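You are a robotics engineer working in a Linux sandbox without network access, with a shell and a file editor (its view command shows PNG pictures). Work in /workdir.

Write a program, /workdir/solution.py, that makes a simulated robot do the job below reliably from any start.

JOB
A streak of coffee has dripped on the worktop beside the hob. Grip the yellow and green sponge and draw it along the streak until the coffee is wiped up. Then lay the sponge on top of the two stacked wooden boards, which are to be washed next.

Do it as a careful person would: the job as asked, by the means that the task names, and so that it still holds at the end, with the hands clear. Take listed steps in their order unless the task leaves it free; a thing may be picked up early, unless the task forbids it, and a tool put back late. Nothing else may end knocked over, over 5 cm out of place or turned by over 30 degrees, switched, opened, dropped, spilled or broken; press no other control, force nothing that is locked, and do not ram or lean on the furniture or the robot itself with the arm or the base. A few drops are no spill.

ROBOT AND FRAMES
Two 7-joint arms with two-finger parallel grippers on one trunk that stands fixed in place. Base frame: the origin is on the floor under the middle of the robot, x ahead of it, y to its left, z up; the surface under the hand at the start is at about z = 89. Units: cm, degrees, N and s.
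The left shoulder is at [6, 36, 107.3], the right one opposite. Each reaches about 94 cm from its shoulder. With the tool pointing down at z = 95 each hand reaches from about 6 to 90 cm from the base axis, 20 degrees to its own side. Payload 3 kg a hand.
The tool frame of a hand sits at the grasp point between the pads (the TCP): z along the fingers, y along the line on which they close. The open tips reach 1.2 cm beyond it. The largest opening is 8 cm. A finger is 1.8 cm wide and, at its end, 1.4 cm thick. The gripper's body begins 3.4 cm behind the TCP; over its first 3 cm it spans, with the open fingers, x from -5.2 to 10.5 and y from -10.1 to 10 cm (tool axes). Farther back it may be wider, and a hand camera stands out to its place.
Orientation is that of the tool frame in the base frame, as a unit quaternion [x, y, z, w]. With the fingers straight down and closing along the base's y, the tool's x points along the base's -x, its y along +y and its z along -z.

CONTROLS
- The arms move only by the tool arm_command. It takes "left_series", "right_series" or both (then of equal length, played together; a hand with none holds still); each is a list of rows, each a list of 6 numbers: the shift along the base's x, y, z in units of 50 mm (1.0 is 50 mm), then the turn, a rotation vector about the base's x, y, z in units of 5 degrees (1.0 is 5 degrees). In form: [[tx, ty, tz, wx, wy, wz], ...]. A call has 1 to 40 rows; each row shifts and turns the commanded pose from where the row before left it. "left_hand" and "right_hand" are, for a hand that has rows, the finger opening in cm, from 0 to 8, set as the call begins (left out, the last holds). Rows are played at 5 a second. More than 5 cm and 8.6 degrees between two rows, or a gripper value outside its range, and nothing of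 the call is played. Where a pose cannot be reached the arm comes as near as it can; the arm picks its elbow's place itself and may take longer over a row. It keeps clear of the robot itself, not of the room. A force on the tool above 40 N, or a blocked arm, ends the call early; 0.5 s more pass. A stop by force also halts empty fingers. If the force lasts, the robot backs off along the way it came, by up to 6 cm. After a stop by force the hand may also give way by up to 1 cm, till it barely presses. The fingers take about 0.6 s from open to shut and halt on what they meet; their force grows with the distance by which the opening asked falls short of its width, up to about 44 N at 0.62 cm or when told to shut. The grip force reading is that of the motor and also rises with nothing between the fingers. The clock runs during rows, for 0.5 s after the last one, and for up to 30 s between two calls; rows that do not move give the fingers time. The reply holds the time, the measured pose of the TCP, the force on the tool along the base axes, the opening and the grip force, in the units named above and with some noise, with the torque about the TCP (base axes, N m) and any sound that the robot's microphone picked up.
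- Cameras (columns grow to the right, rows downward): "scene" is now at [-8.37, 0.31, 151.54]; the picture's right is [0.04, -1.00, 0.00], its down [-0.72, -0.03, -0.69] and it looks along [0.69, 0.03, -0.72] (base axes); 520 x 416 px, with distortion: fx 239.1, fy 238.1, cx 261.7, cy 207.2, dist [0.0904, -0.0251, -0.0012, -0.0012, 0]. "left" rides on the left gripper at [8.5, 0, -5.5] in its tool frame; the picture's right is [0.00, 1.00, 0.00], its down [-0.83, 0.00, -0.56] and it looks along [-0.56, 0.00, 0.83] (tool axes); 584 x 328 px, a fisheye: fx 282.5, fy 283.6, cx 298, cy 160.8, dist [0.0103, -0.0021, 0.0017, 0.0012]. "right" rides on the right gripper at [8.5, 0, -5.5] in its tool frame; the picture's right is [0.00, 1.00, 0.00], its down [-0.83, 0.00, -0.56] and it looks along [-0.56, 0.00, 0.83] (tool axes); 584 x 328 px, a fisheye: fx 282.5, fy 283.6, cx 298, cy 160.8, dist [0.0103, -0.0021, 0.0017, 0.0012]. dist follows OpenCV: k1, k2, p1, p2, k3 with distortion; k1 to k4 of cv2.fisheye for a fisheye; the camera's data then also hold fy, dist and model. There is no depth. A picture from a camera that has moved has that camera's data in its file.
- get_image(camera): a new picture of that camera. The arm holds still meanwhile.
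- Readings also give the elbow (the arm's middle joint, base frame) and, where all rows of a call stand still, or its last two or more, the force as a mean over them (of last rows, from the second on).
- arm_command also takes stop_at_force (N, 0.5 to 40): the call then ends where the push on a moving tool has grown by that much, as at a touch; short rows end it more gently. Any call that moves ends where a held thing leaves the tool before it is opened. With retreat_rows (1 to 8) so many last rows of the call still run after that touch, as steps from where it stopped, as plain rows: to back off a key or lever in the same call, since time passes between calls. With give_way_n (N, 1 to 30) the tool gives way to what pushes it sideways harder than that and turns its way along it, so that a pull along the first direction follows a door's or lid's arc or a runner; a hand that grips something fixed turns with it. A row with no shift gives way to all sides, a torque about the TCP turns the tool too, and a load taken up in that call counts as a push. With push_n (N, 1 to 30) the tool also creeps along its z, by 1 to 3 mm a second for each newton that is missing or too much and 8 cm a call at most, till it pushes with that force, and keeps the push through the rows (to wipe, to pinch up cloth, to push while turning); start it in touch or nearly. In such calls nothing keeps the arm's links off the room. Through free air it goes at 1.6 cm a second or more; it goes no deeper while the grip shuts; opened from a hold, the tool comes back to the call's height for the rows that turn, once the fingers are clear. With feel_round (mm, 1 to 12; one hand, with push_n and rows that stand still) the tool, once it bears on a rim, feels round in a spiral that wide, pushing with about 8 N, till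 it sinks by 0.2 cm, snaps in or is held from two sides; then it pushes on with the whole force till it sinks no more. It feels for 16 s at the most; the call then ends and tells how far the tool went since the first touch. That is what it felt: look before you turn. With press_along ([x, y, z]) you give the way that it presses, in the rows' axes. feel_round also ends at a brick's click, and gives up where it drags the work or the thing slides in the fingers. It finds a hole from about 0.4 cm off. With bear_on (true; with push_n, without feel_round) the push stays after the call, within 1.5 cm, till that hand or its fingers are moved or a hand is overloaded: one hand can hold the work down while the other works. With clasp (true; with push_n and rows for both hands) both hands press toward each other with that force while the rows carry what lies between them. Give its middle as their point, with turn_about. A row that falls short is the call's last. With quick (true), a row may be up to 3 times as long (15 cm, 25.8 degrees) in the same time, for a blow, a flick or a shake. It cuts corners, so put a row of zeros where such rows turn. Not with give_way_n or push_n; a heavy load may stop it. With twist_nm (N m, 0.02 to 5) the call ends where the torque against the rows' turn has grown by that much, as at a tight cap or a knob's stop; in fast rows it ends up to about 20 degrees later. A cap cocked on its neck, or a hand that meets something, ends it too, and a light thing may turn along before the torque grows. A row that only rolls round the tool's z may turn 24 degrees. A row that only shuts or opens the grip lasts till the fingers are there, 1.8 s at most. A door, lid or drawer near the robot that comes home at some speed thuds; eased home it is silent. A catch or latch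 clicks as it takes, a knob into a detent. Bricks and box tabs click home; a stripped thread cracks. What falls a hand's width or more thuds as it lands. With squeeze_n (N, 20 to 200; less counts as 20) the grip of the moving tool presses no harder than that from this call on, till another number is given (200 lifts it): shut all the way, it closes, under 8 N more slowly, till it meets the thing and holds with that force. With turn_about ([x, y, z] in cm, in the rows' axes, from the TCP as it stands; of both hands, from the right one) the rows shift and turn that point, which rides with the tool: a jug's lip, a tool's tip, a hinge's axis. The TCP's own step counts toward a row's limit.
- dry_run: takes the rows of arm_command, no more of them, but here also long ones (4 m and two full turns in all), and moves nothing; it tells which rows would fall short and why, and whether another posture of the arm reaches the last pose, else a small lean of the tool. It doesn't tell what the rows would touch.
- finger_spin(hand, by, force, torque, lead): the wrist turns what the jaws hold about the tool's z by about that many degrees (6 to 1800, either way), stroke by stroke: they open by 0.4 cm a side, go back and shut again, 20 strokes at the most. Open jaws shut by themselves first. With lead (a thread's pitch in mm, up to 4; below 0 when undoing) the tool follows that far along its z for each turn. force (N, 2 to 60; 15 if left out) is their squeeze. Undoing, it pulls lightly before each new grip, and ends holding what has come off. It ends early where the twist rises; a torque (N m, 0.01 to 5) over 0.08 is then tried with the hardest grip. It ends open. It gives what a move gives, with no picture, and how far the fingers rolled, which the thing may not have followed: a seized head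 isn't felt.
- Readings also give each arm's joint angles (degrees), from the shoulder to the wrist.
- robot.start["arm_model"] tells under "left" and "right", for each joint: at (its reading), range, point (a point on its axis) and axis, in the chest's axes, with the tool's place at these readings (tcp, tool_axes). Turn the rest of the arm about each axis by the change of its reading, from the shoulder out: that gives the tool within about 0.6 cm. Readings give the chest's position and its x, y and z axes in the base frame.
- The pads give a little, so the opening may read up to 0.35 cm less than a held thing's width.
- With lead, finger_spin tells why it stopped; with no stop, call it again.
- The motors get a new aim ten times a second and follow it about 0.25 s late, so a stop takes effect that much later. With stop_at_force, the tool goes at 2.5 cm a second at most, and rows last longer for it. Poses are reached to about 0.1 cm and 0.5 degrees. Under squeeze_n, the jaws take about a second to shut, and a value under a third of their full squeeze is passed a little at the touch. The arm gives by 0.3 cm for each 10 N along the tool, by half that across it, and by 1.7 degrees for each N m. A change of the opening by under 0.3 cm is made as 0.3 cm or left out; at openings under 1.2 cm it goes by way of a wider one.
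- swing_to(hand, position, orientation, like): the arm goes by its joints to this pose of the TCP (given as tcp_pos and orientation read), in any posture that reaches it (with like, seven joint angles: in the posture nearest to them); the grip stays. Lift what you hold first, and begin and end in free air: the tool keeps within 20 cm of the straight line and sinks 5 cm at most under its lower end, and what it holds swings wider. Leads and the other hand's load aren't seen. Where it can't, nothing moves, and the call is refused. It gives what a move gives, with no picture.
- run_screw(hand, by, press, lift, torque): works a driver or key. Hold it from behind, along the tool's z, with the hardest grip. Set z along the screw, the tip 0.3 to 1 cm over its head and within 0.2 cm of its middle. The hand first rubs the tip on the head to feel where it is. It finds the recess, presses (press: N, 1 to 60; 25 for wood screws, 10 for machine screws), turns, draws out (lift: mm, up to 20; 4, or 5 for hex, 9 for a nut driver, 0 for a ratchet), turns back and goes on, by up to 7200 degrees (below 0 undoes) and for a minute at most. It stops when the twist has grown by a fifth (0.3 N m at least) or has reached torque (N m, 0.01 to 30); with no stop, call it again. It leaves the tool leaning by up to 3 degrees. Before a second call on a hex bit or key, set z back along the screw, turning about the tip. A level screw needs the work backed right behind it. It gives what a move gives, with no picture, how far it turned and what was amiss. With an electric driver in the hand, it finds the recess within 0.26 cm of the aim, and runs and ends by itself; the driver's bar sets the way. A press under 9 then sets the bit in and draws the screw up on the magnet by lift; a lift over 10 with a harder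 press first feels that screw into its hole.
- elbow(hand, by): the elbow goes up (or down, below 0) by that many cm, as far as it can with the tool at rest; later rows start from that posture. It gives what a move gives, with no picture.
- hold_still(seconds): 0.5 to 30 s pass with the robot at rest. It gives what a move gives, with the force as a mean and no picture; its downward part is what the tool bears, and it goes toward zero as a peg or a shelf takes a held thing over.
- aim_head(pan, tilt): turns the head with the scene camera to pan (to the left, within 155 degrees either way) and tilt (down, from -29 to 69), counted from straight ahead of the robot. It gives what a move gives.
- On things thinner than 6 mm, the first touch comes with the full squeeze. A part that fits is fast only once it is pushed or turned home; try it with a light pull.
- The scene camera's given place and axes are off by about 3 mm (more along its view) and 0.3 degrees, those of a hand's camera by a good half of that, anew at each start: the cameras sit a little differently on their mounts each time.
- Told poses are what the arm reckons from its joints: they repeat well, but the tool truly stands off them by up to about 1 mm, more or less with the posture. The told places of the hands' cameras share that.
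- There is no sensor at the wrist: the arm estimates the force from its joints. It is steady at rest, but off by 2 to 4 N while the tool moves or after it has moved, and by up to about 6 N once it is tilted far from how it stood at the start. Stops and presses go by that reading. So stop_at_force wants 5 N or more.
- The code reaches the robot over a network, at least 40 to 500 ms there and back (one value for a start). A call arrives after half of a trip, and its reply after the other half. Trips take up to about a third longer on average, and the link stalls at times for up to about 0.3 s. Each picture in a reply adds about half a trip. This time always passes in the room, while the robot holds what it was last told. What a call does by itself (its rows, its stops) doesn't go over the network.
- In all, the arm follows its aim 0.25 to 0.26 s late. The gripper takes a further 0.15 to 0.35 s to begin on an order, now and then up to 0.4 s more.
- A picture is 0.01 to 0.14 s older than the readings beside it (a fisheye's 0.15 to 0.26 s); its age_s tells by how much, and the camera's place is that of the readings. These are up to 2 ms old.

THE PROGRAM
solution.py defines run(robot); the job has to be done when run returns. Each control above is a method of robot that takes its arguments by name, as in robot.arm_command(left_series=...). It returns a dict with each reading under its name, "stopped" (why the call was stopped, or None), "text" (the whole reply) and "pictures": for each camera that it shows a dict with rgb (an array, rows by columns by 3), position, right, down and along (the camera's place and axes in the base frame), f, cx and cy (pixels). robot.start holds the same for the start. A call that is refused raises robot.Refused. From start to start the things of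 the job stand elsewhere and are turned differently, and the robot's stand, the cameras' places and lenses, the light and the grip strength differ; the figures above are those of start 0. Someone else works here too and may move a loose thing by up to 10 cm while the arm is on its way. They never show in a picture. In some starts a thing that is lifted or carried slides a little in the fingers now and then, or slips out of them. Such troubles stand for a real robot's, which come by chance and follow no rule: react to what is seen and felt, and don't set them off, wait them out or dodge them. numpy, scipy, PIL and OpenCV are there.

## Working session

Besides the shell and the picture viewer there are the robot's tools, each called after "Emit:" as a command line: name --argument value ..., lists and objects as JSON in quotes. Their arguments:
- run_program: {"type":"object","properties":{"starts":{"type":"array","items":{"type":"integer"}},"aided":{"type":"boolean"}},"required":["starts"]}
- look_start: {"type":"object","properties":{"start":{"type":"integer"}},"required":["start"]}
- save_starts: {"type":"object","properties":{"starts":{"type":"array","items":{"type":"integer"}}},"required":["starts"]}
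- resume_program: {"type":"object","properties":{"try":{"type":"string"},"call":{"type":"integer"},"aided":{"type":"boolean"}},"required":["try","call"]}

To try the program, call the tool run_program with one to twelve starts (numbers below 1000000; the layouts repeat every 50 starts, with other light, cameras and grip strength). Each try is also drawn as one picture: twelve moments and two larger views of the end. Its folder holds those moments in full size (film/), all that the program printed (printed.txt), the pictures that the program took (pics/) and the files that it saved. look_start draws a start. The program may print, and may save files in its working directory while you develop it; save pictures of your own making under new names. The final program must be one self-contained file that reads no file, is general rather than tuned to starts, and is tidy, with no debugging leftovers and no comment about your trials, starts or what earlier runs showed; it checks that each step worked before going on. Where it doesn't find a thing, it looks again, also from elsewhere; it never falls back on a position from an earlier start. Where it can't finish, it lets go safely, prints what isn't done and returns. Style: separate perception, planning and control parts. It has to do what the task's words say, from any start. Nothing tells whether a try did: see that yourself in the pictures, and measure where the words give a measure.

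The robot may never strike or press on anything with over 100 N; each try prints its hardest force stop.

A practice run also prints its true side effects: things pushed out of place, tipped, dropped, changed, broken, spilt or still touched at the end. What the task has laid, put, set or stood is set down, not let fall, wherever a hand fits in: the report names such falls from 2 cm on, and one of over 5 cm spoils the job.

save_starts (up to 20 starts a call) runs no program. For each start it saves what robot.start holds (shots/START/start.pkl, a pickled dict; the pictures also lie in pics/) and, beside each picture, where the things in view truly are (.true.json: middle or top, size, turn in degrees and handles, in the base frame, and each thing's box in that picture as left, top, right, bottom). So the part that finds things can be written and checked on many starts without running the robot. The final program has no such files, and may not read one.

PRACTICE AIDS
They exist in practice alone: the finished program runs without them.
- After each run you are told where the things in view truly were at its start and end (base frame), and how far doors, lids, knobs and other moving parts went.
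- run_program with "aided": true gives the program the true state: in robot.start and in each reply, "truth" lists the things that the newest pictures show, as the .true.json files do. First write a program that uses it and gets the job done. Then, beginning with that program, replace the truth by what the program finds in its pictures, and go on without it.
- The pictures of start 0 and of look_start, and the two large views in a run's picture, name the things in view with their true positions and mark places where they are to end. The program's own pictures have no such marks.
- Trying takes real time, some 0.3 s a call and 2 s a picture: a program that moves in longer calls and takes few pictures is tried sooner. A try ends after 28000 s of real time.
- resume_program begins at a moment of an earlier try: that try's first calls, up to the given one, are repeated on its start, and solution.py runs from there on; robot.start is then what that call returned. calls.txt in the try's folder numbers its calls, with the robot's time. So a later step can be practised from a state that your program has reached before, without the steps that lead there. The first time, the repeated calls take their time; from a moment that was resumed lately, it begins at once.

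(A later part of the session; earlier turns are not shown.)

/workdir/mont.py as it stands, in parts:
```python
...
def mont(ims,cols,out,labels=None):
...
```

View /tmp/m_scene.png

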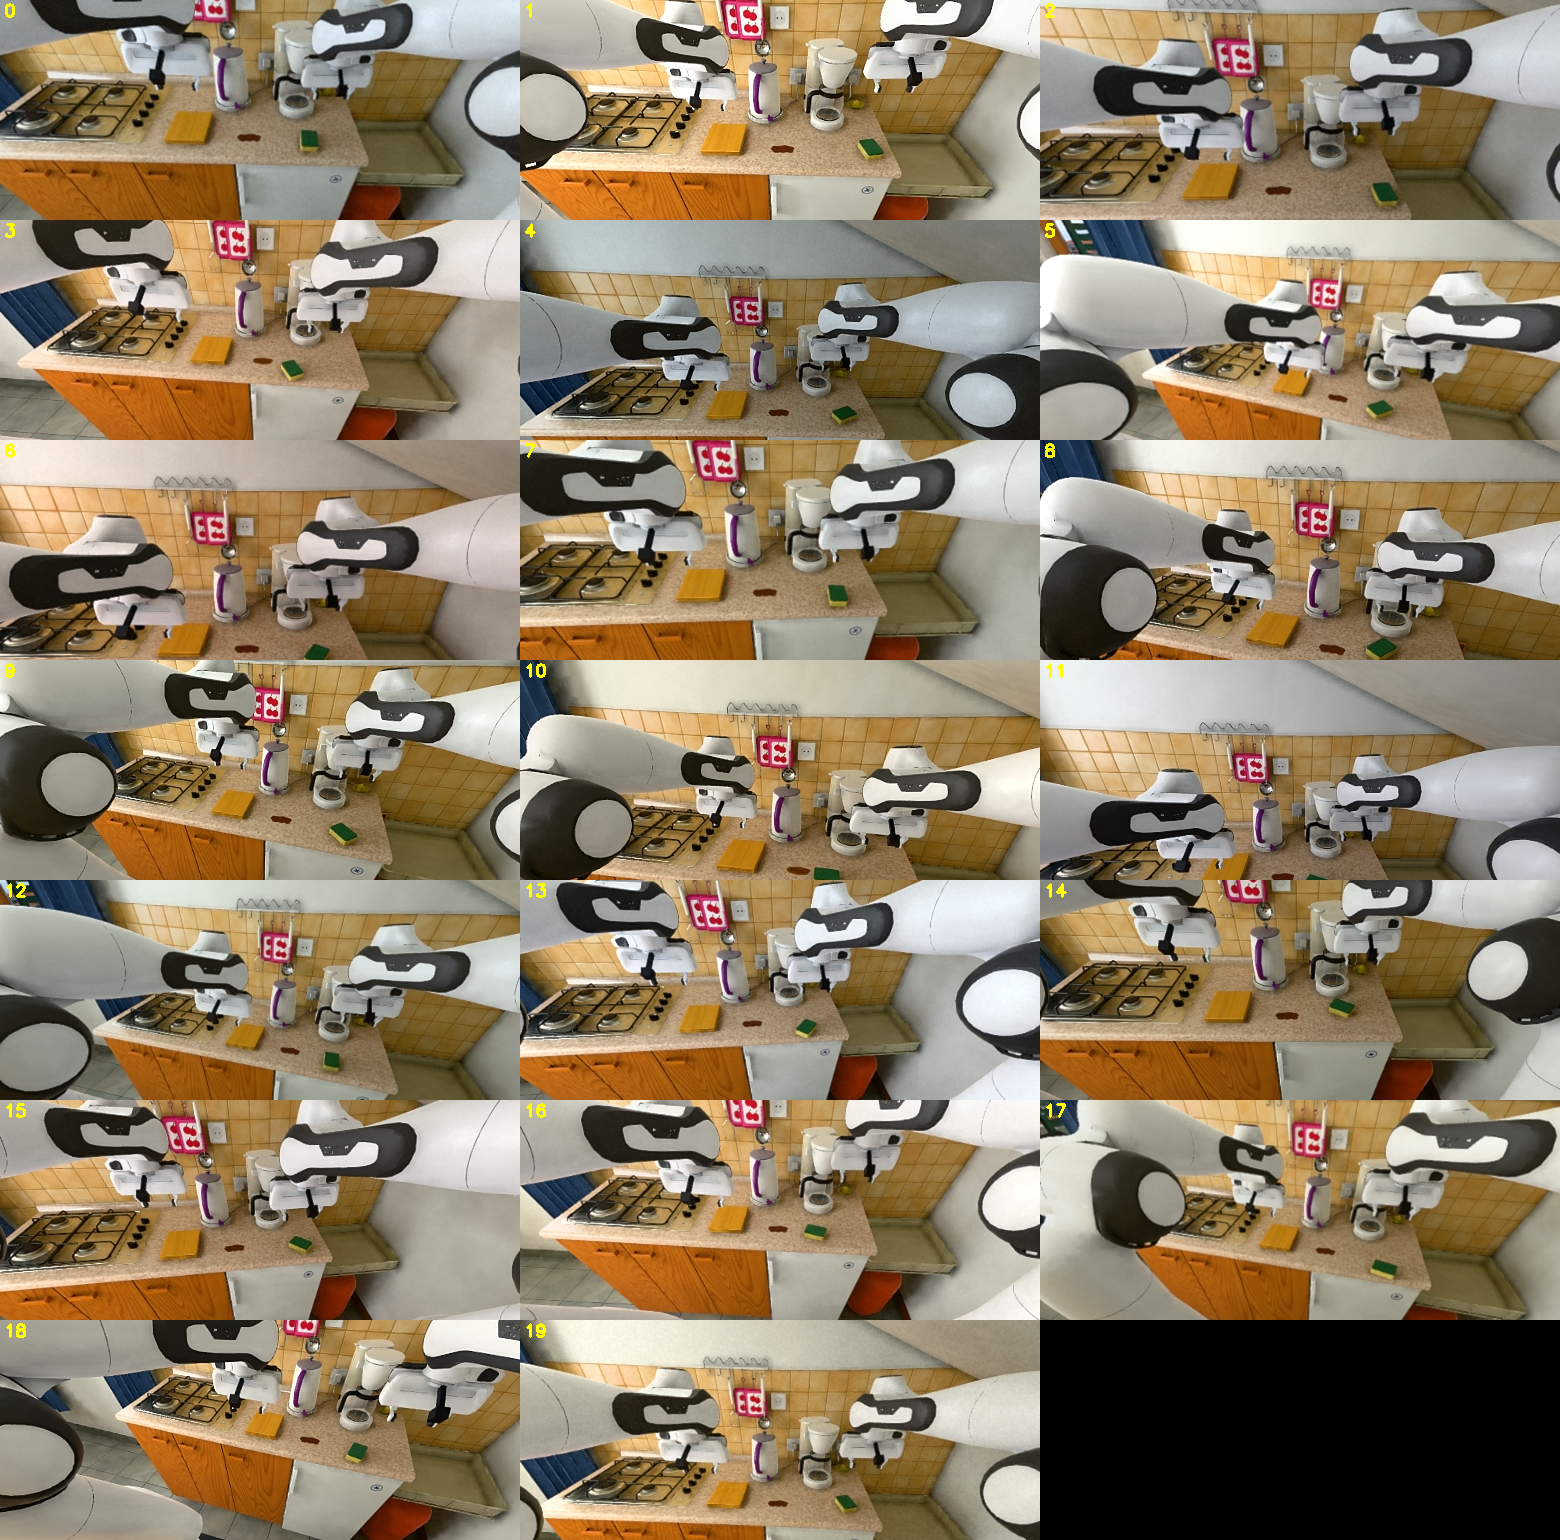

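View /tmp/m_left.png

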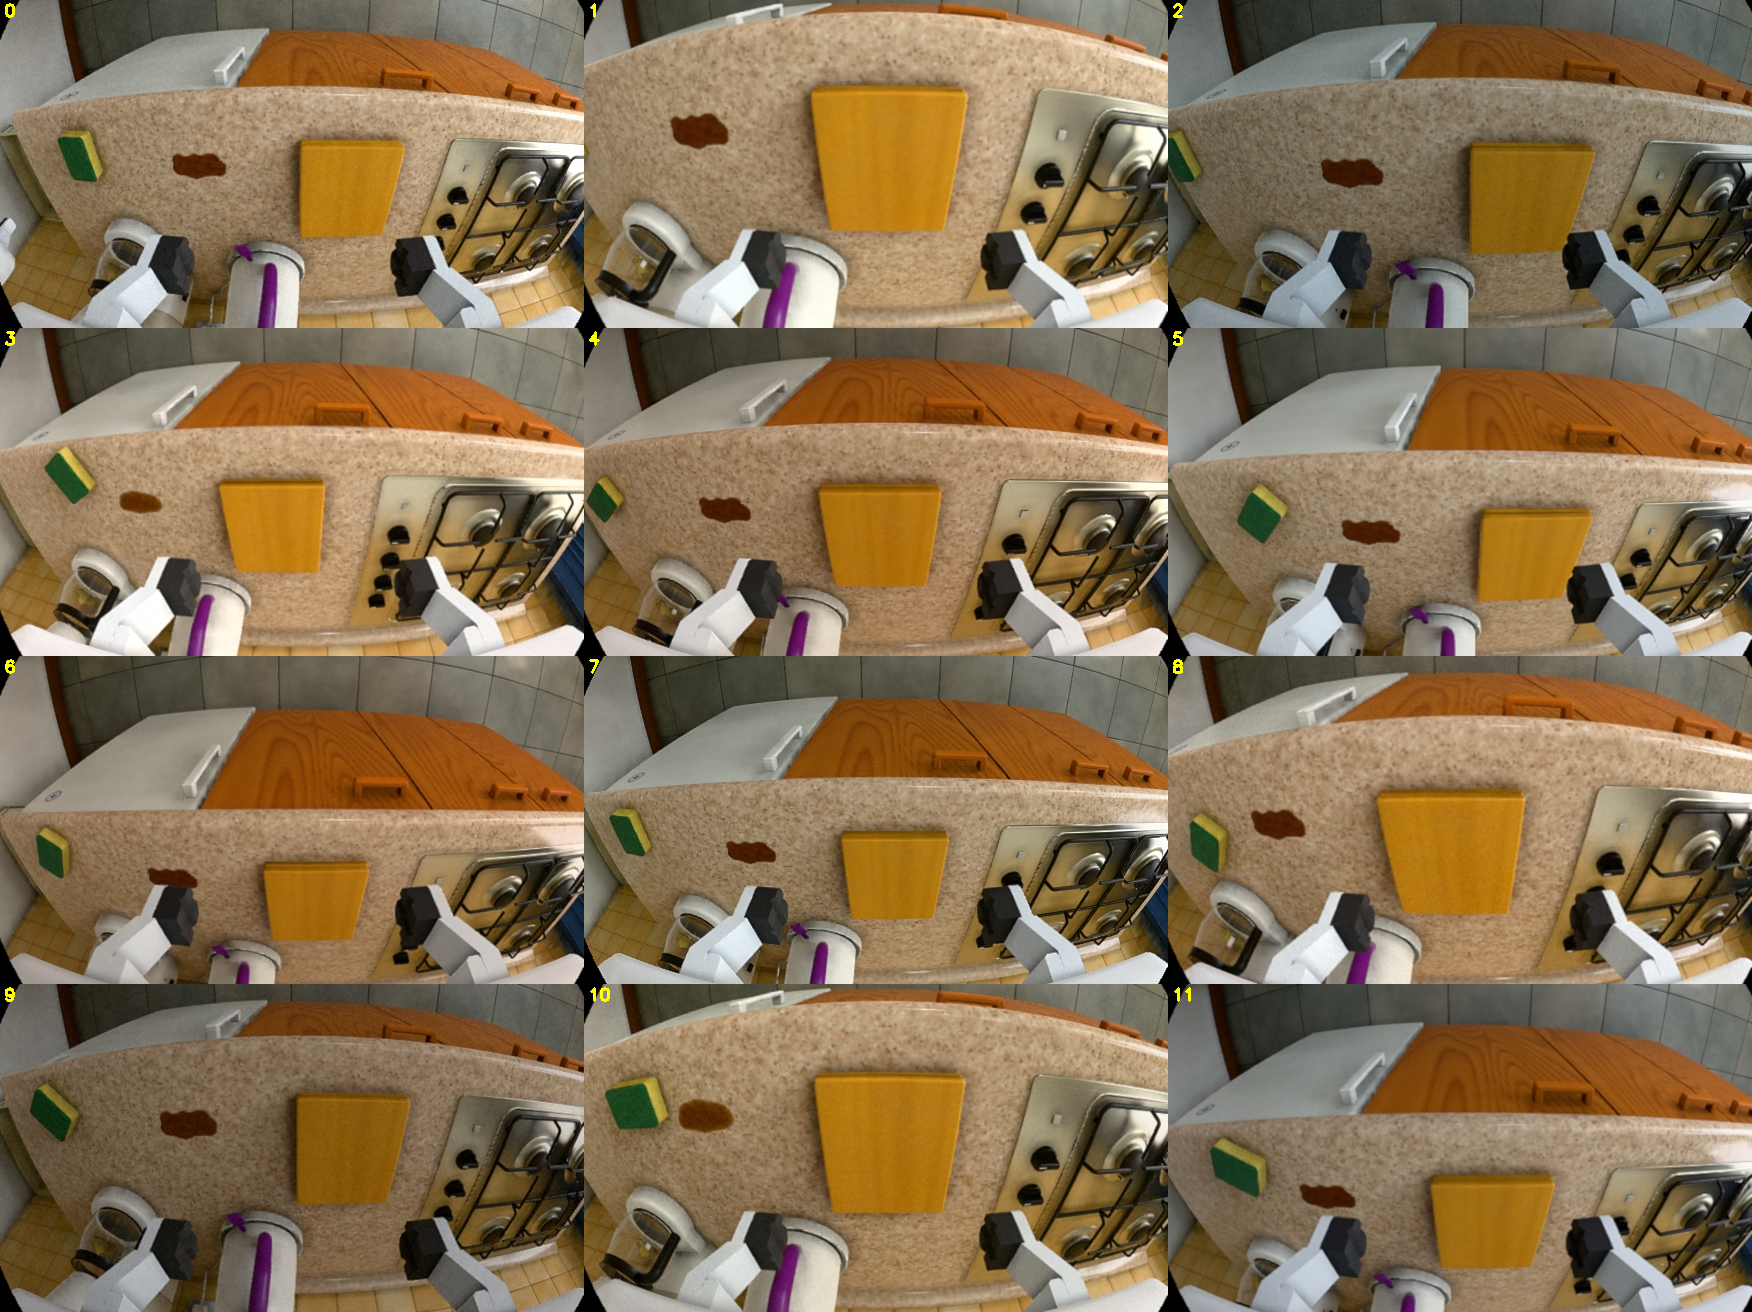

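View /tmp/m_right.png

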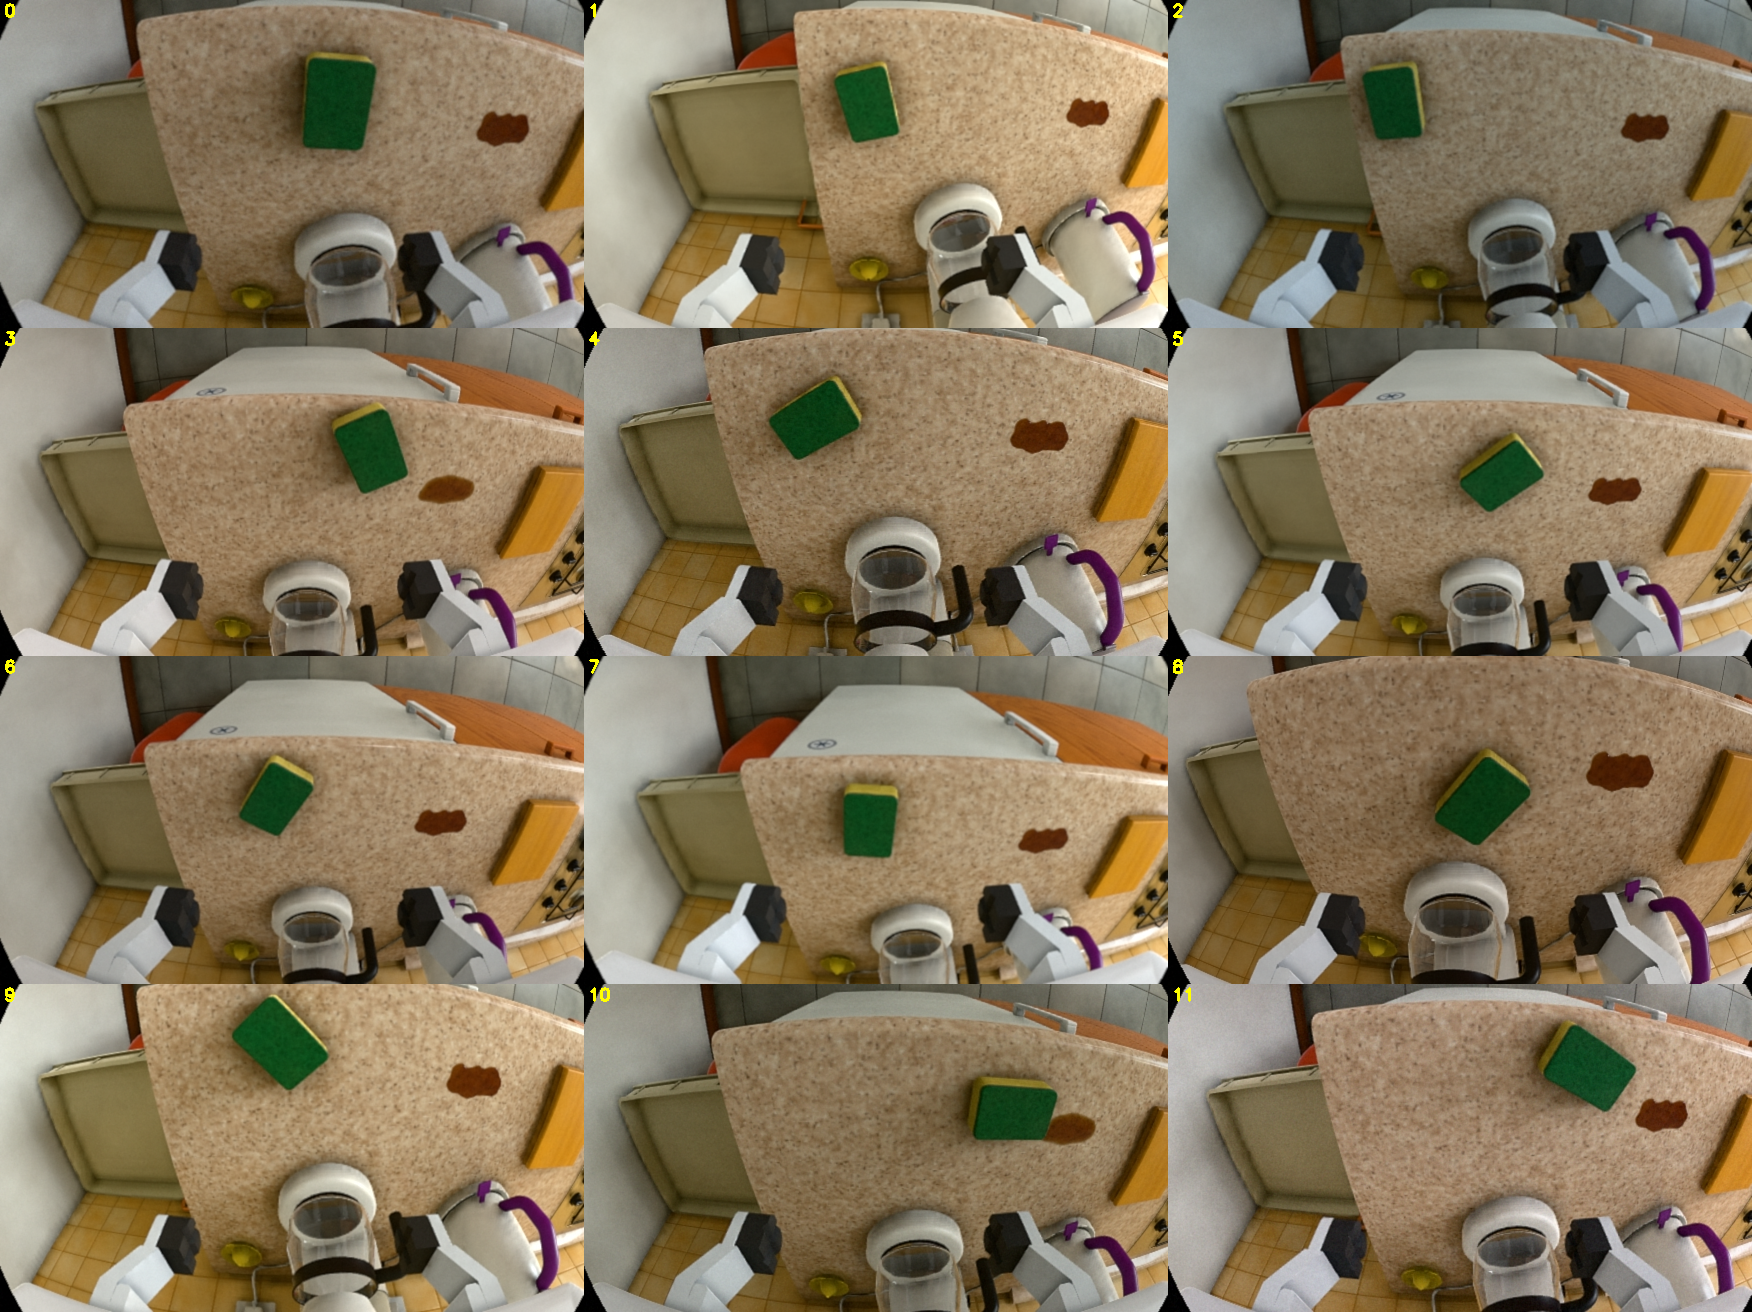

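```bash
cd /workdir; cat > truth.py <<'E'
import json,pickle,numpy as np
def truth(s):
    out=[]
    for c in ['scene','left','right']:
        for t in json.load(open(f'/workdir/shots/{s}/pics/000_{c}.true.json'))['things']:
            if not any(o['name']==t['name'] and o['centre']==t['centre'] for o in out): out.append(t)
    return out
def start(s): return pickle.load(open(f'/workdir/shots/{s}/start.pkl','rb'))
if __name__=='__main__':
  import sys
  for s in range(int(sys.argv[1]),int(sys.argv[2])):
    T=truth(s); line=f'{s}: '
    for t in T:
        if t['name']=='sponge':
            c=np.array(t['corners']); e=[c[(i+1)%4,:2]-c[i,:2] for i in range(4)]
            L=max(e,key=np.linalg.norm)
            line+=f"sp {t['centre']} top {t['top_z']} {[round(float(np.linalg.norm(x)),1) for x in e[:2]]} yaw {np.degrees(np.arctan2(L[1],L[0]))%180:.0f} | "
    for t in T:
        if t['name']=='wooden board': line+=f"b {t['centre']} {t['size']} {t['yaw']} | "
    for t in T:
        if t['name'] in('coffee maker',): line+=f"cm {t['centre']} {t['yaw']} "
    print(line, {t['name'] for t in T}-{'sponge','wooden board','coffee maker','coffee jug','coffee filter basket','coffee maker tank lid'} or '')
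E
python3 truth.py 0 20
```

```text
0: sp [65.0, -16.1, 90.6] top 92.2 [5.9, 8.9] yaw 177 | b [73.0, 33.0, 90.8] [20.0, 16.0, 1.2] 180.0 | b [73.0, 33.0, 89.6] [20.0, 16.0, 1.2] 180.0 | cm [94.8, -11.4, 104.5] -166.0  
1: sp [67.4, -33.0, 90.6] top 92.2 [8.9, 6.0] yaw 13 | b [73.0, 28.0, 90.8] [20.0, 16.0, 1.2] 180.0 | b [73.0, 28.0, 89.6] [20.0, 16.0, 1.2] 180.0 |  {'kettle switch', 'front right burner knob', 'back right burner knob', 'ignition button', 'kettle lid', 'kettle base', 'kettle', 'front left burner knob'}
2: sp [64.1, -30.1, 90.6] top 92.2 [9.0, 6.0] yaw 4 | b [73.0, 33.0, 90.8] [20.0, 16.0, 1.2] 180.0 | b [73.0, 33.0, 89.6] [20.0, 16.0, 1.2] 180.0 |  {'kettle switch', 'front right burner knob', 'ignition button', 'kettle lid', 'kettle'}
3: sp [61.1, -5.5, 90.6] top 92.2 [8.9, 6.0] yaw 27 | b [73.0, 33.0, 90.8] [20.0, 16.0, 1.2] 180.0 | b [73.0, 33.0, 89.6] [20.0, 16.0, 1.2] 180.0 |  {'front right burner knob', 'ignition button'}
4: sp [65.7, -27.4, 90.6] top 92.2 [6.0, 8.9] yaw 118 | b [73.0, 28.0, 90.8] [20.0, 16.0, 1.2] 180.0 | b [73.0, 28.0, 89.6] [20.0, 16.0, 1.2] 180.0 | cm [94.8, -16.4, 104.5] -166.0  {'kettle switch', 'front right burner knob', 'front left burner knob', 'ignition button'}
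5: sp [64.2, -11.1, 90.6] top 92.2 [6.0, 8.9] yaw 131 | b [73.0, 33.0, 90.8] [20.0, 16.0, 1.2] -180.0 | b [73.0, 33.0, 89.6] [20.0, 16.0, 1.2] -180.0 |  {'kettle switch'}
6: sp [67.7, -18.4, 90.6] top 92.2 [5.9, 9.0] yaw 148 | b [78.0, 33.0, 90.8] [20.0, 16.0, 1.2] 180.0 | b [78.0, 33.0, 89.6] [20.0, 16.0, 1.2] 180.0 |  {'ignition button'}
7: sp [68.2, -25.0, 90.6] top 92.2 [5.9, 9.0] yaw 176 | b [78.0, 28.0, 90.8] [20.0, 16.0, 1.2] 180.0 | b [78.0, 28.0, 89.6] [20.0, 16.0, 1.2] 180.0 |  {'ignition button'}
8: sp [71.2, -4.5, 90.6] top 92.2 [6.0, 9.0] yaw 142 | b [73.0, 38.0, 90.8] [20.0, 16.0, 1.2] 180.0 | b [73.0, 38.0, 89.6] [20.0, 16.0, 1.2] 180.0 | cm [94.8, -6.4, 104.5] -166.0  {'kettle switch', 'front right burner knob', 'back right burner knob', 'ignition button', 'kettle lid', 'kettle', 'coffee maker switch', 'front left burner knob'}
9: sp [63.8, -14.2, 90.6] top 92.2 [9.0, 5.9] yaw 43 | b [73.0, 38.0, 90.8] [20.0, 16.0, 1.2] 180.0 | b [73.0, 38.0, 89.6] [20.0, 16.0, 1.2] 180.0 | cm [94.8, -6.4, 104.5] -166.0  {'kettle switch', 'kettle lid', 'kettle', 'ignition button'}
10: sp [64.6, -3.1, 90.6] top 92.2 [6.0, 9.0] yaw 90 | b [73.0, 33.0, 90.8] [20.0, 16.0, 1.2] 180.0 | b [73.0, 33.0, 89.6] [20.0, 16.0, 1.2] 180.0 | cm [94.8, -11.4, 104.5] -166.0  {'kettle switch', 'front right burner knob', 'back right burner knob', 'ignition button', 'kettle lid', 'kettle base', 'kettle', 'front left burner knob'}
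11: sp [61.7, -6.5, 90.6] top 92.2 [8.9, 6.0] yaw 65 | b [73.0, 33.0, 90.8] [20.0, 16.0, 1.2] 180.0 | b [73.0, 33.0, 89.6] [20.0, 16.0, 1.2] 180.0 | cm [94.8, -11.4, 104.5] -166.0  {'kettle switch', 'front right burner knob', 'ignition button'}
12: sp [64.0, -11.7, 90.6] top 92.2 [8.9, 6.0] yaw 179 | b [73.0, 33.0, 90.8] [20.0, 16.0, 1.2] 180.0 | b [73.0, 33.0, 89.6] [20.0, 16.0, 1.2] 180.0 | cm [94.8, -11.4, 104.5] -166.0  {'front right burner knob', 'ignition button'}
13: sp [65.5, -17.9, 90.6] top 92.2 [6.0, 9.0] yaw 142 | b [78.0, 33.0, 90.8] [20.0, 16.0, 1.2] 180.0 | b [78.0, 33.0, 89.6] [20.0, 16.0, 1.2] 180.0 |  {'kettle switch', 'front right burner knob', 'ignition button', 'kettle lid'}
14: sp [71.5, -15.4, 90.6] top 92.2 [9.0, 6.0] yaw 58 | b [73.0, 33.0, 90.8] [20.0, 16.0, 1.2] 180.0 | b [73.0, 33.0, 89.6] [20.0, 16.0, 1.2] 180.0 | cm [94.8, -11.4, 104.5] -166.0  {'kettle switch', 'front right burner knob', 'ignition button', 'kettle lid', 'kettle', 'coffee maker switch', 'front left burner knob'}
15: sp [64.9, -29.1, 90.6] top 92.2 [9.0, 6.0] yaw 46 | b [73.0, 28.0, 90.8] [20.0, 16.0, 1.2] -180.0 | b [73.0, 28.0, 89.6] [20.0, 16.0, 1.2] -180.0 |  {'kettle switch', 'front right burner knob', 'ignition button', 'kettle lid', 'kettle', 'front left burner knob'}
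16: sp [64.9, -10.1, 90.6] top 92.2 [9.0, 6.0] yaw 73 | b [73.0, 33.0, 90.8] [20.0, 16.0, 1.2] 180.0 | b [73.0, 33.0, 89.6] [20.0, 16.0, 1.2] 180.0 | cm [94.8, -11.4, 104.5] -166.0  {'ignition button'}
17: sp [59.6, -18.8, 90.6] top 92.2 [8.9, 5.9] yaw 75 | b [73.0, 33.0, 90.8] [20.0, 16.0, 1.2] 180.0 | b [73.0, 33.0, 89.6] [20.0, 16.0, 1.2] 180.0 |  {'kettle switch', 'front right burner knob', 'back right burner knob', 'ignition button', 'kettle lid', 'kettle', 'front left burner knob'}
18: sp [68.0, -18.9, 90.6] top 92.2 [6.0, 8.9] yaw 164 | b [78.0, 28.0, 90.8] [20.0, 16.0, 1.2] 180.0 | b [78.0, 28.0, 89.6] [20.0, 16.0, 1.2] 180.0 |  
19: sp [73.4, -24.1, 90.6] top 92.2 [8.9, 6.0] yaw 18 | b [78.0, 33.0, 90.8] [20.0, 16.0, 1.2] -180.0 | b [78.0, 33.0, 89.6] [20.0, 16.0, 1.2] -180.0 |  {'ignition button'}
```

```bash
cd /workdir; cat > geo.py <<'E'
import numpy as np, cv2, json
def project(pic,P):
    d=np.asarray(P,float)-np.asarray(pic['position'])
    x=d@np.asarray(pic['right']); y=d@np.asarray(pic['down']); z=d@np.asarray(pic['along'])
    k=pic['dist']
    if pic['model']=='fisheye':
        r=np.hypot(x,y)+1e-9; t=np.arctan2(r,z); t2=t*t
        s=t*(1+t2*(k[0]+t2*(k[1]+t2*(k[2]+t2*k[3]))))/r
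        a,b=x*s,y*s; ok=t<1.12
    else:
        zz=np.maximum(z,1e-3); x=x/zz;y=y/zz; r2=x*x+y*y
        s=1+r2*(k[0]+r2*(k[1]+r2*k[4]))
        a=x*s+2*k[2]*x*y+k[3]*(r2+2*x*x); b=y*s+k[2]*(r2+2*y*y)+2*k[3]*x*y; ok=(z>0)&(r2<2.2)
    return pic['f']*a+pic['cx'],pic['fy']*b+pic['cy'],ok
def top(pic,z,x0=45,x1=105,y0=-45,y1=55,res=0.15):
    xs=np.arange(x1,x0,-res); ys=np.arange(y1,y0,-res)
    X,Y=np.meshgrid(xs,ys,indexing='ij')
    u,v,ok=project(pic,np.dstack([X,Y,np.full_like(X,z)]))
    u[~ok]=-10
    return cv2.remap(pic['rgb'],u.astype(np.float32),v.astype(np.float32),cv2.INTER_LINEAR)
def load(p):
    d=json.load(open(p.replace('.png','.json'))); d['rgb']=cv2.imread(p)[...,::-1].copy(); return d
E
python3 - <<'E'
import sys; sys.path.insert(0,'/workdir')
from geo import *; from truth import *; from mont import mont
ims=[];L=[]
for s in [0,3,10,14]:
    d=start(s)
    for c in ['left','right','scene']:
        im=top(d['pictures'][c],89,res=0.17)[...,::-1].copy()
        for x in range(50,105,10): cv2.putText(im,str(x),(0,int((105-x)/.17)+4),0,0.4,(255,0,0)); cv2.line(im,(18,int((105-x)/.17)),(26,int((105-x)/.17)),(255,0,0))
        for y in range(-40,55,10): cv2.putText(im,str(y),(int((55-y)/.17)-6,340),0,0.4,(255,0,0))
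        ims.append(im);L.append(f'{s} {c}')
mont(ims,3,'/tmp/a.png',L)
for s in [1,8]:
  for t in truth(s): print(s,{k:v for k,v in t.items() if k!='box'})
E
```

```text
1 {'name': 'sponge', 'centre': [67.4, -33.0, 90.6], 'corners': [[63.7, -36.9, 89.3], [72.4, -35.0, 89.3], [71.1, -29.1, 89.3], [62.4, -31.1, 90.7]], 'top_z': 92.2}
1 {'name': 'wooden board', 'centre': [73.0, 28.0, 90.8], 'size': [20.0, 16.0, 1.2], 'yaw': 180.0, 'tilt': 0, 'foot_top_z': [90.2, 91.4]}
1 {'name': 'wooden board', 'centre': [73.0, 28.0, 89.6], 'size': [20.0, 16.0, 1.2], 'yaw': 180.0, 'tilt': 0, 'foot_top_z': [89.0, 90.2]}
1 {'name': 'coffee filter basket', 'centre': [89.6, -17.2, 113.2], 'handles': [[87.6, -9.4, 116.6]], 'moves': 'turns', 'axis': [0.0, 0.0, 1.0], 'pivot': [90.6, -25.3, 114.0], 'now': 0.0, 'shut_open': [0.0, 105.0]}
1 {'name': 'ignition button', 'centre': [68.2, 50.2, 89.7], 'handles': [[68.2, 50.2, 89.8]], 'moves': 'slides', 'axis': [0.0, 0.0, -1.0], 'now': -0.0, 'shut_open': [0.0, 0.2]}
1 {'name': 'front right burner knob', 'centre': [74.5, 50.2, 90.5], 'handles': [[74.5, 50.2, 91.2]], 'moves': 'turns', 'axis': [0.0, 0.0, -1.0], 'pivot': [74.5, 50.2, 89.4], 'now': 0.0, 'shut_open': [0.0, 170.0]}
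1 {'name': 'kettle switch', 'centre': [85.3, 9.2, 92.8], 'handles': [[84.8, 9.0, 93.2]], 'moves': 'turns', 'axis': [0.31, -0.95, 0.0], 'pivot': [89.0, 10.4, 92.8], 'now': 0.0, 'shut_open': [0.0, 14.0]}
1 {'name': 'kettle lid', 'centre': [95.2, 12.5, 112.2], 'handles': [[96.8, 12.2, 114.5]], 'moves': 'turns', 'axis': [-0.21, -0.98, 0.0], 'pivot': [89.1, 13.8, 112.2], 'now': -0.0, 'shut_open': [0.0, 82.0]}
1 {'name': 'kettle', 'centre': [92.4, 13.1, 101.4], 'size': [21.1, 14.8, 21.7], 'yaw': 168.0, 'tilt': 0, 'foot_top_z': [90.6, 112.3], 'handles': [[83.9, 14.9, 102.1]]}
1 {'name': 'front left burner knob', 'centre': [81.5, 50.2, 90.5], 'handles': [[81.5, 50.2, 91.2]], 'moves': 'turns', 'axis': [0.0, 0.0, -1.0], 'pivot': [81.5, 50.2, 89.4], 'now': 0.0, 'shut_open': [0.0, 170.0]}
1 {'name': 'coffee jug', 'centre': [89.0, -15.4, 99.8], 'size': [17.4, 12.3, 13.1], 'yaw': 106.0, 'tilt': 0, 'foot_top_z': [93.2, 106.3], 'handles': [[86.9, -8.1, 100.2]]}
1 {'name': 'back right burner knob', 'centre': [88.5, 50.2, 90.5], 'handles': [[88.5, 50.2, 91.2]], 'moves': 'turns', 'axis': [0.0, 0.0, -1.0], 'pivot': [88.5, 50.2, 89.4], 'now': 0.0, 'shut_open': [0.0, 170.0]}
1 {'name': 'kettle base', 'centre': [95.5, 12.5, 90.1], 'size': [17.2, 17.2, 2.3], 'yaw': 168.0, 'tilt': 0, 'foot_top_z': [89.0, 91.3]}
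1 {'name': 'coffee maker tank lid', 'centre': [102.5, -14.4, 119.5], 'handles': [[100.5, -6.6, 119.6]], 'moves': 'turns', 'axis': [0.97, 0.24, 0.0], 'pivot': [104.3, -21.6, 119.6], 'now': -0.0, 'shut_open': [0.0, 100.0]}
8 {'name': 'sponge', 'centre': [71.2, -4.5, 90.6], 'corners': [[72.9, -9.6, 90.7], [76.6, -4.9, 89.3], [69.5, 0.6, 89.3], [65.8, -4.1, 89.3]], 'top_z': 92.2}
8 {'name': 'wooden board', 'centre': [73.0, 38.0, 90.8], 'size': [20.0, 16.0, 1.2], 'yaw': 180.0, 'tilt': 0, 'foot_top_z': [90.2, 91.4]}
8 {'name': 'coffee filter basket', 'centre': [89.6, -7.2, 113.2], 'handles': [[87.6, 0.6, 116.6]], 'moves': 'turns', 'axis': [0.0, 0.0, 1.0], 'pivot': [90.6, -15.3, 114.0], 'now': 0.0, 'shut_open': [0.0, 105.0]}
8 {'name': 'wooden board', 'centre': [73.0, 38.0, 89.6], 'size': [20.0, 16.0, 1.2], 'yaw': 180.0, 'tilt': 0, 'foot_top_z': [89.0, 90.2]}
8 {'name': 'coffee jug', 'centre': [89.0, -5.4, 99.8], 'size': [17.4, 12.3, 13.1], 'yaw': 106.0, 'tilt': 0, 'foot_top_z': [93.2, 106.3], 'handles': [[86.9, 1.9, 100.2]]}
8 {'name': 'ignition button', 'centre': [68.2, 60.2, 89.7], 'handles': [[68.2, 60.2, 89.8]], 'moves': 'slides', 'axis': [0.0, 0.0, -1.0], 'now': -0.0, 'shut_open': [0.0, 0.2]}
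8 {'name': 'front right burner knob', 'centre': [74.5, 60.2, 90.5], 'handles': [[74.5, 60.2, 91.2]], 'moves': 'turns', 'axis': [0.0, 0.0, -1.0], 'pivot': [74.5, 60.2, 89.4], 'now': 0.0, 'shut_open': [0.0, 170.0]}
8 {'name': 'front left burner knob', 'centre': [81.5, 60.2, 90.5], 'handles': [[81.5, 60.2, 91.2]], 'moves': 'turns', 'axis': [0.0, 0.0, -1.0], 'pivot': [81.5, 60.2, 89.4], 'now': 0.0, 'shut_open': [0.0, 170.0]}
8 {'name': 'coffee maker', 'centre': [94.8, -6.4, 104.5], 'size': [26.2, 15.6, 31.0], 'yaw': -166.0, 'tilt': 0, 'foot_top_z': [89.0, 120.0]}
8 {'name': 'kettle switch', 'centre': [85.3, 19.2, 92.8], 'handles': [[84.8, 19.0, 93.2]], 'moves': 'turns', 'axis': [0.31, -0.95, 0.0], 'pivot': [89.0, 20.4, 92.8], 'now': 0.0, 'shut_open': [0.0, 14.0]}
8 {'name': 'coffee maker tank lid', 'centre': [102.5, -4.4, 119.5], 'handles': [[100.5, 3.4, 119.6]], 'moves': 'turns', 'axis': [0.97, 0.24, 0.0], 'pivot': [104.3, -11.6, 119.6], 'now': -0.0, 'shut_open': [0.0, 100.0]}
8 {'name': 'kettle', 'centre': [92.4, 23.1, 101.4], 'size': [21.1, 14.8, 21.7], 'yaw': 168.0, 'tilt': 0, 'foot_top_z': [90.6, 112.3], 'handles': [[83.9, 24.9, 102.1]]}
8 {'name': 'coffee maker switch', 'centre': [101.0, 3.1, 96.0], 'handles': [[100.9, 3.5, 95.3]], 'moves': 'turns', 'axis': [-0.97, -0.24, 0.0], 'pivot': [101.0, 3.0, 96.0], 'now': -7.0, 'shut_open': [-7.0, 7.0]}
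8 {'name': 'kettle lid', 'centre': [95.2, 22.5, 112.2], 'handles': [[96.8, 22.2, 114.5]], 'moves': 'turns', 'axis': [-0.21, -0.98, 0.0], 'pivot': [89.1, 23.8, 112.2], 'now': -0.0, 'shut_open': [0.0, 82.0]}
8 {'name': 'back right burner knob', 'centre': [88.5, 60.2, 90.5], 'handles': [[88.5, 60.2, 91.2]], 'moves': 'turns', 'axis': [0.0, 0.0, -1.0], 'pivot': [88.5, 60.2, 89.4], 'now': 0.0, 'shut_open': [0.0, 170.0]}
```

View /tmp/a.png

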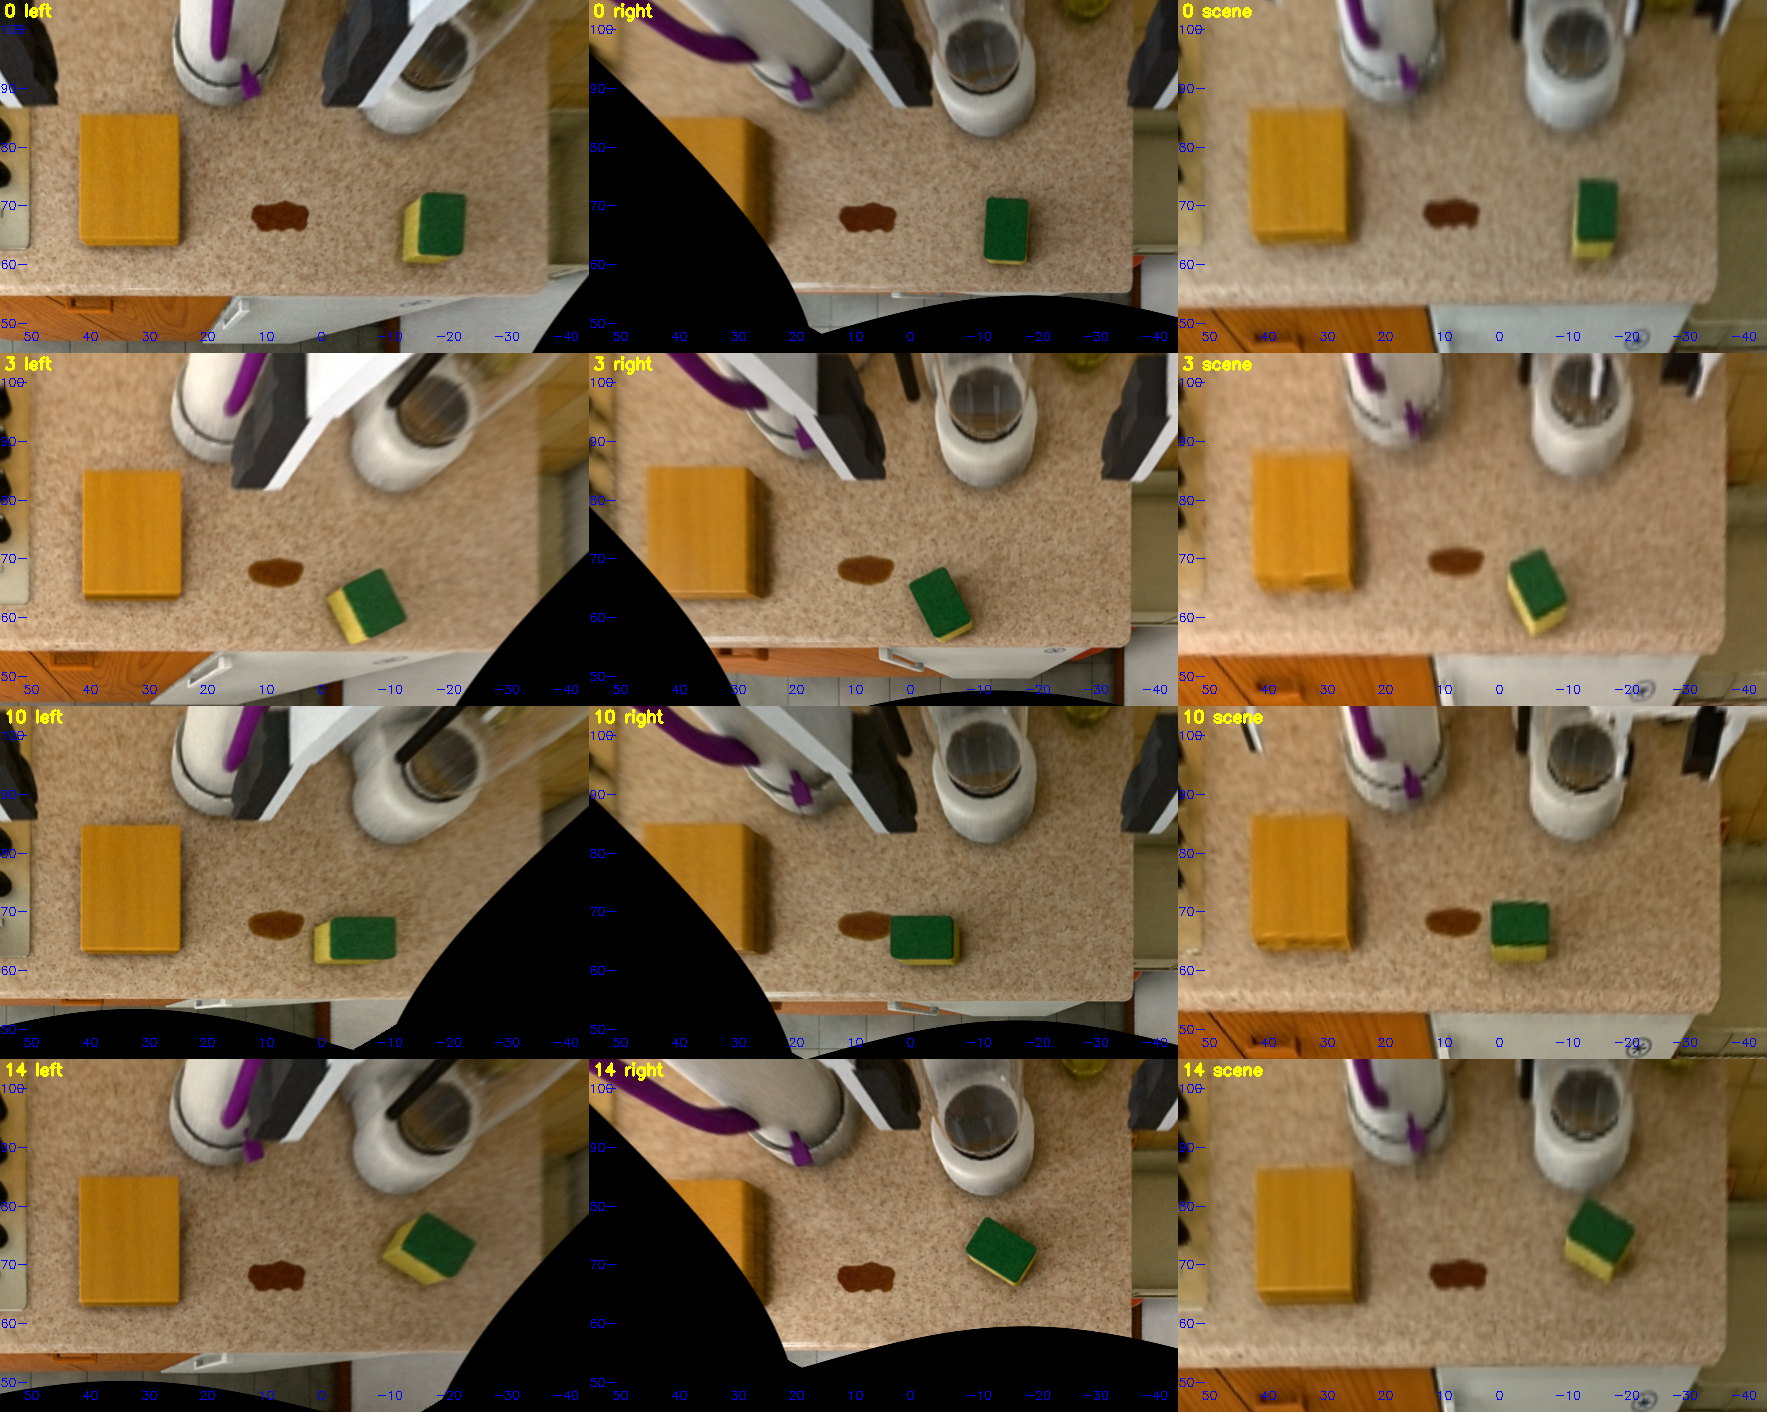

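Emit:
look_start --start 14

```text
time_s: 0.0
left_tcp_pos: [57.78, 34.01, 119.17]
left_orientation: [0.0, 1.0, 0.0, 0.001]
left_ft_force: [0.0, 0.0, 0.0]
left_moment: [0.0, 0.0, 0.0]
left_opening: 7.99
left_grasp_force: 0.1
left_joint angles: [2.8, -8.1, -0.6, 110.1, -0.1, 77.9, 2.3]
left_elbow: [9.7, 35.91, 139.7]
right_tcp_pos: [67.3, -19.13, 113.39]
right_orientation: [0.0, 1.0, 0.0, 0.0]
right_ft_force: [0.0, 0.0, 0.0]
right_moment: [0.0, 0.0, 0.0]
right_opening: 7.99
right_grasp_force: 0.1
right_joint angles: [11.4, 13.9, 4.6, 91.1, -1.1, 75.1, 16.2]
right_elbow: [21.08, -32.28, 136.01]
chest position: [-0.0, -0.01, 107.3]
chest axes: [[1.0, -0.0004, 0.0], [0.0004, 1.0, 0.0], [0.0, 0.0, 1.0]]
head pan, tilt: [0.7, 47.0]
pictures: runs/002_start14/pics/000_scene.png, runs/002_start14/pics/000_right.png, runs/002_start14/pics/000_left.png
```

```bash
cd /workdir; cat > solution.py <<'E'
import numpy as np
from scipy.spatial.transform import Rotation as Rot
DOWN=Rot.from_quat([0,1,0,0])
def yawR(a): return Rot.from_euler('z',a,degrees=True)*DOWN
class B:
    def __init__(s,r): s.r=r; s.st=r.start
    def show(s,tag,h):
        t=s.st
        print(tag,t['time_s'],t[h+'_tcp_pos'],t[h+'_orientation'],'F',t[h+'_ft_force'],'M',t[h+'_moment'],'op',t[h+'_opening'],t[h+'_grasp_force'],t['stopped'],list(t.get('pictures',{})), [ (x['centre'],x['top_z']) for x in (t.get('truth') or []) if isinstance(x,dict) and x['name']=='sponge'])
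    def move(s,h,p,R=None,step=3.0,tag='',**kw):
        p0=np.array(s.st[h+'_tcp_pos']);R0=Rot.from_quat(s.st[h+'_orientation'])
        d=np.array(p,float)-p0; w=np.zeros(3) if R is None else (R*R0.inv()).as_rotvec(degrees=True)
        n=int(max(1,np.ceil(np.linalg.norm(d)/step),np.ceil(np.linalg.norm(w)/7)))
        rows=[list(np.r_[d/n/5,w/n/5])]*n
        s.st=s.r.arm_command(**{h+'_series':rows},**kw); s.show(tag,h)
    def still(s,h,n=3,tag='',**kw):
        s.st=s.r.arm_command(**{h+'_series':[[0]*6]*n},**kw); s.show(tag,h)
def run(robot):
    b=B(robot); h='left'
    print(robot.start['truth'])
    sp=np.array([64.0,-11.7])
    b.move(h,[*sp,100],yawR(-1),tag='above')
    print(b.st['text']); print(list(b.st))
    robot.get_image(camera='left')
    b.move(h,[*sp,91.2],yawR(-1),step=1.5,tag='down')
    robot.get_image(camera='left')
    for o in [6.2,5.8,5.4,5.0,4.6]:
        b.still(h,4,tag=f'grip{o}',left_hand=o)
    robot.get_image(camera='left')
    b.move(h,[*sp,93],tag='lift')
    robot.get_image(camera='left')
    b.move(h,[68,-2,93],yawR(0),tag='pre')
    robot.get_image(camera='left')
    for z in [91.6,91.3,91.1,90.9,90.7]:
        b.move(h,[68,-2,z],tag=f'z{z}'); b.still(h,3)
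    robot.get_image(camera='left')
    b.move(h,[68,16,b.st[h+'_tcp_pos'][2]-0.1],step=1.0,tag='wipe')
    print(b.st['text'])
    robot.get_image(camera='left')
    b.move(h,[68,16,94],tag='up')
    robot.get_image(camera='left'); robot.get_image(camera='scene');robot.get_image(camera='right')
    b.move(h,[72,8,100],tag='look')
    robot.get_image(camera='left')
    print(robot.dry_run(left_series=[[1,-3,0,0,0,0],[0,-3,0,0,0,0]]))
E
```

```text
(no output)
```

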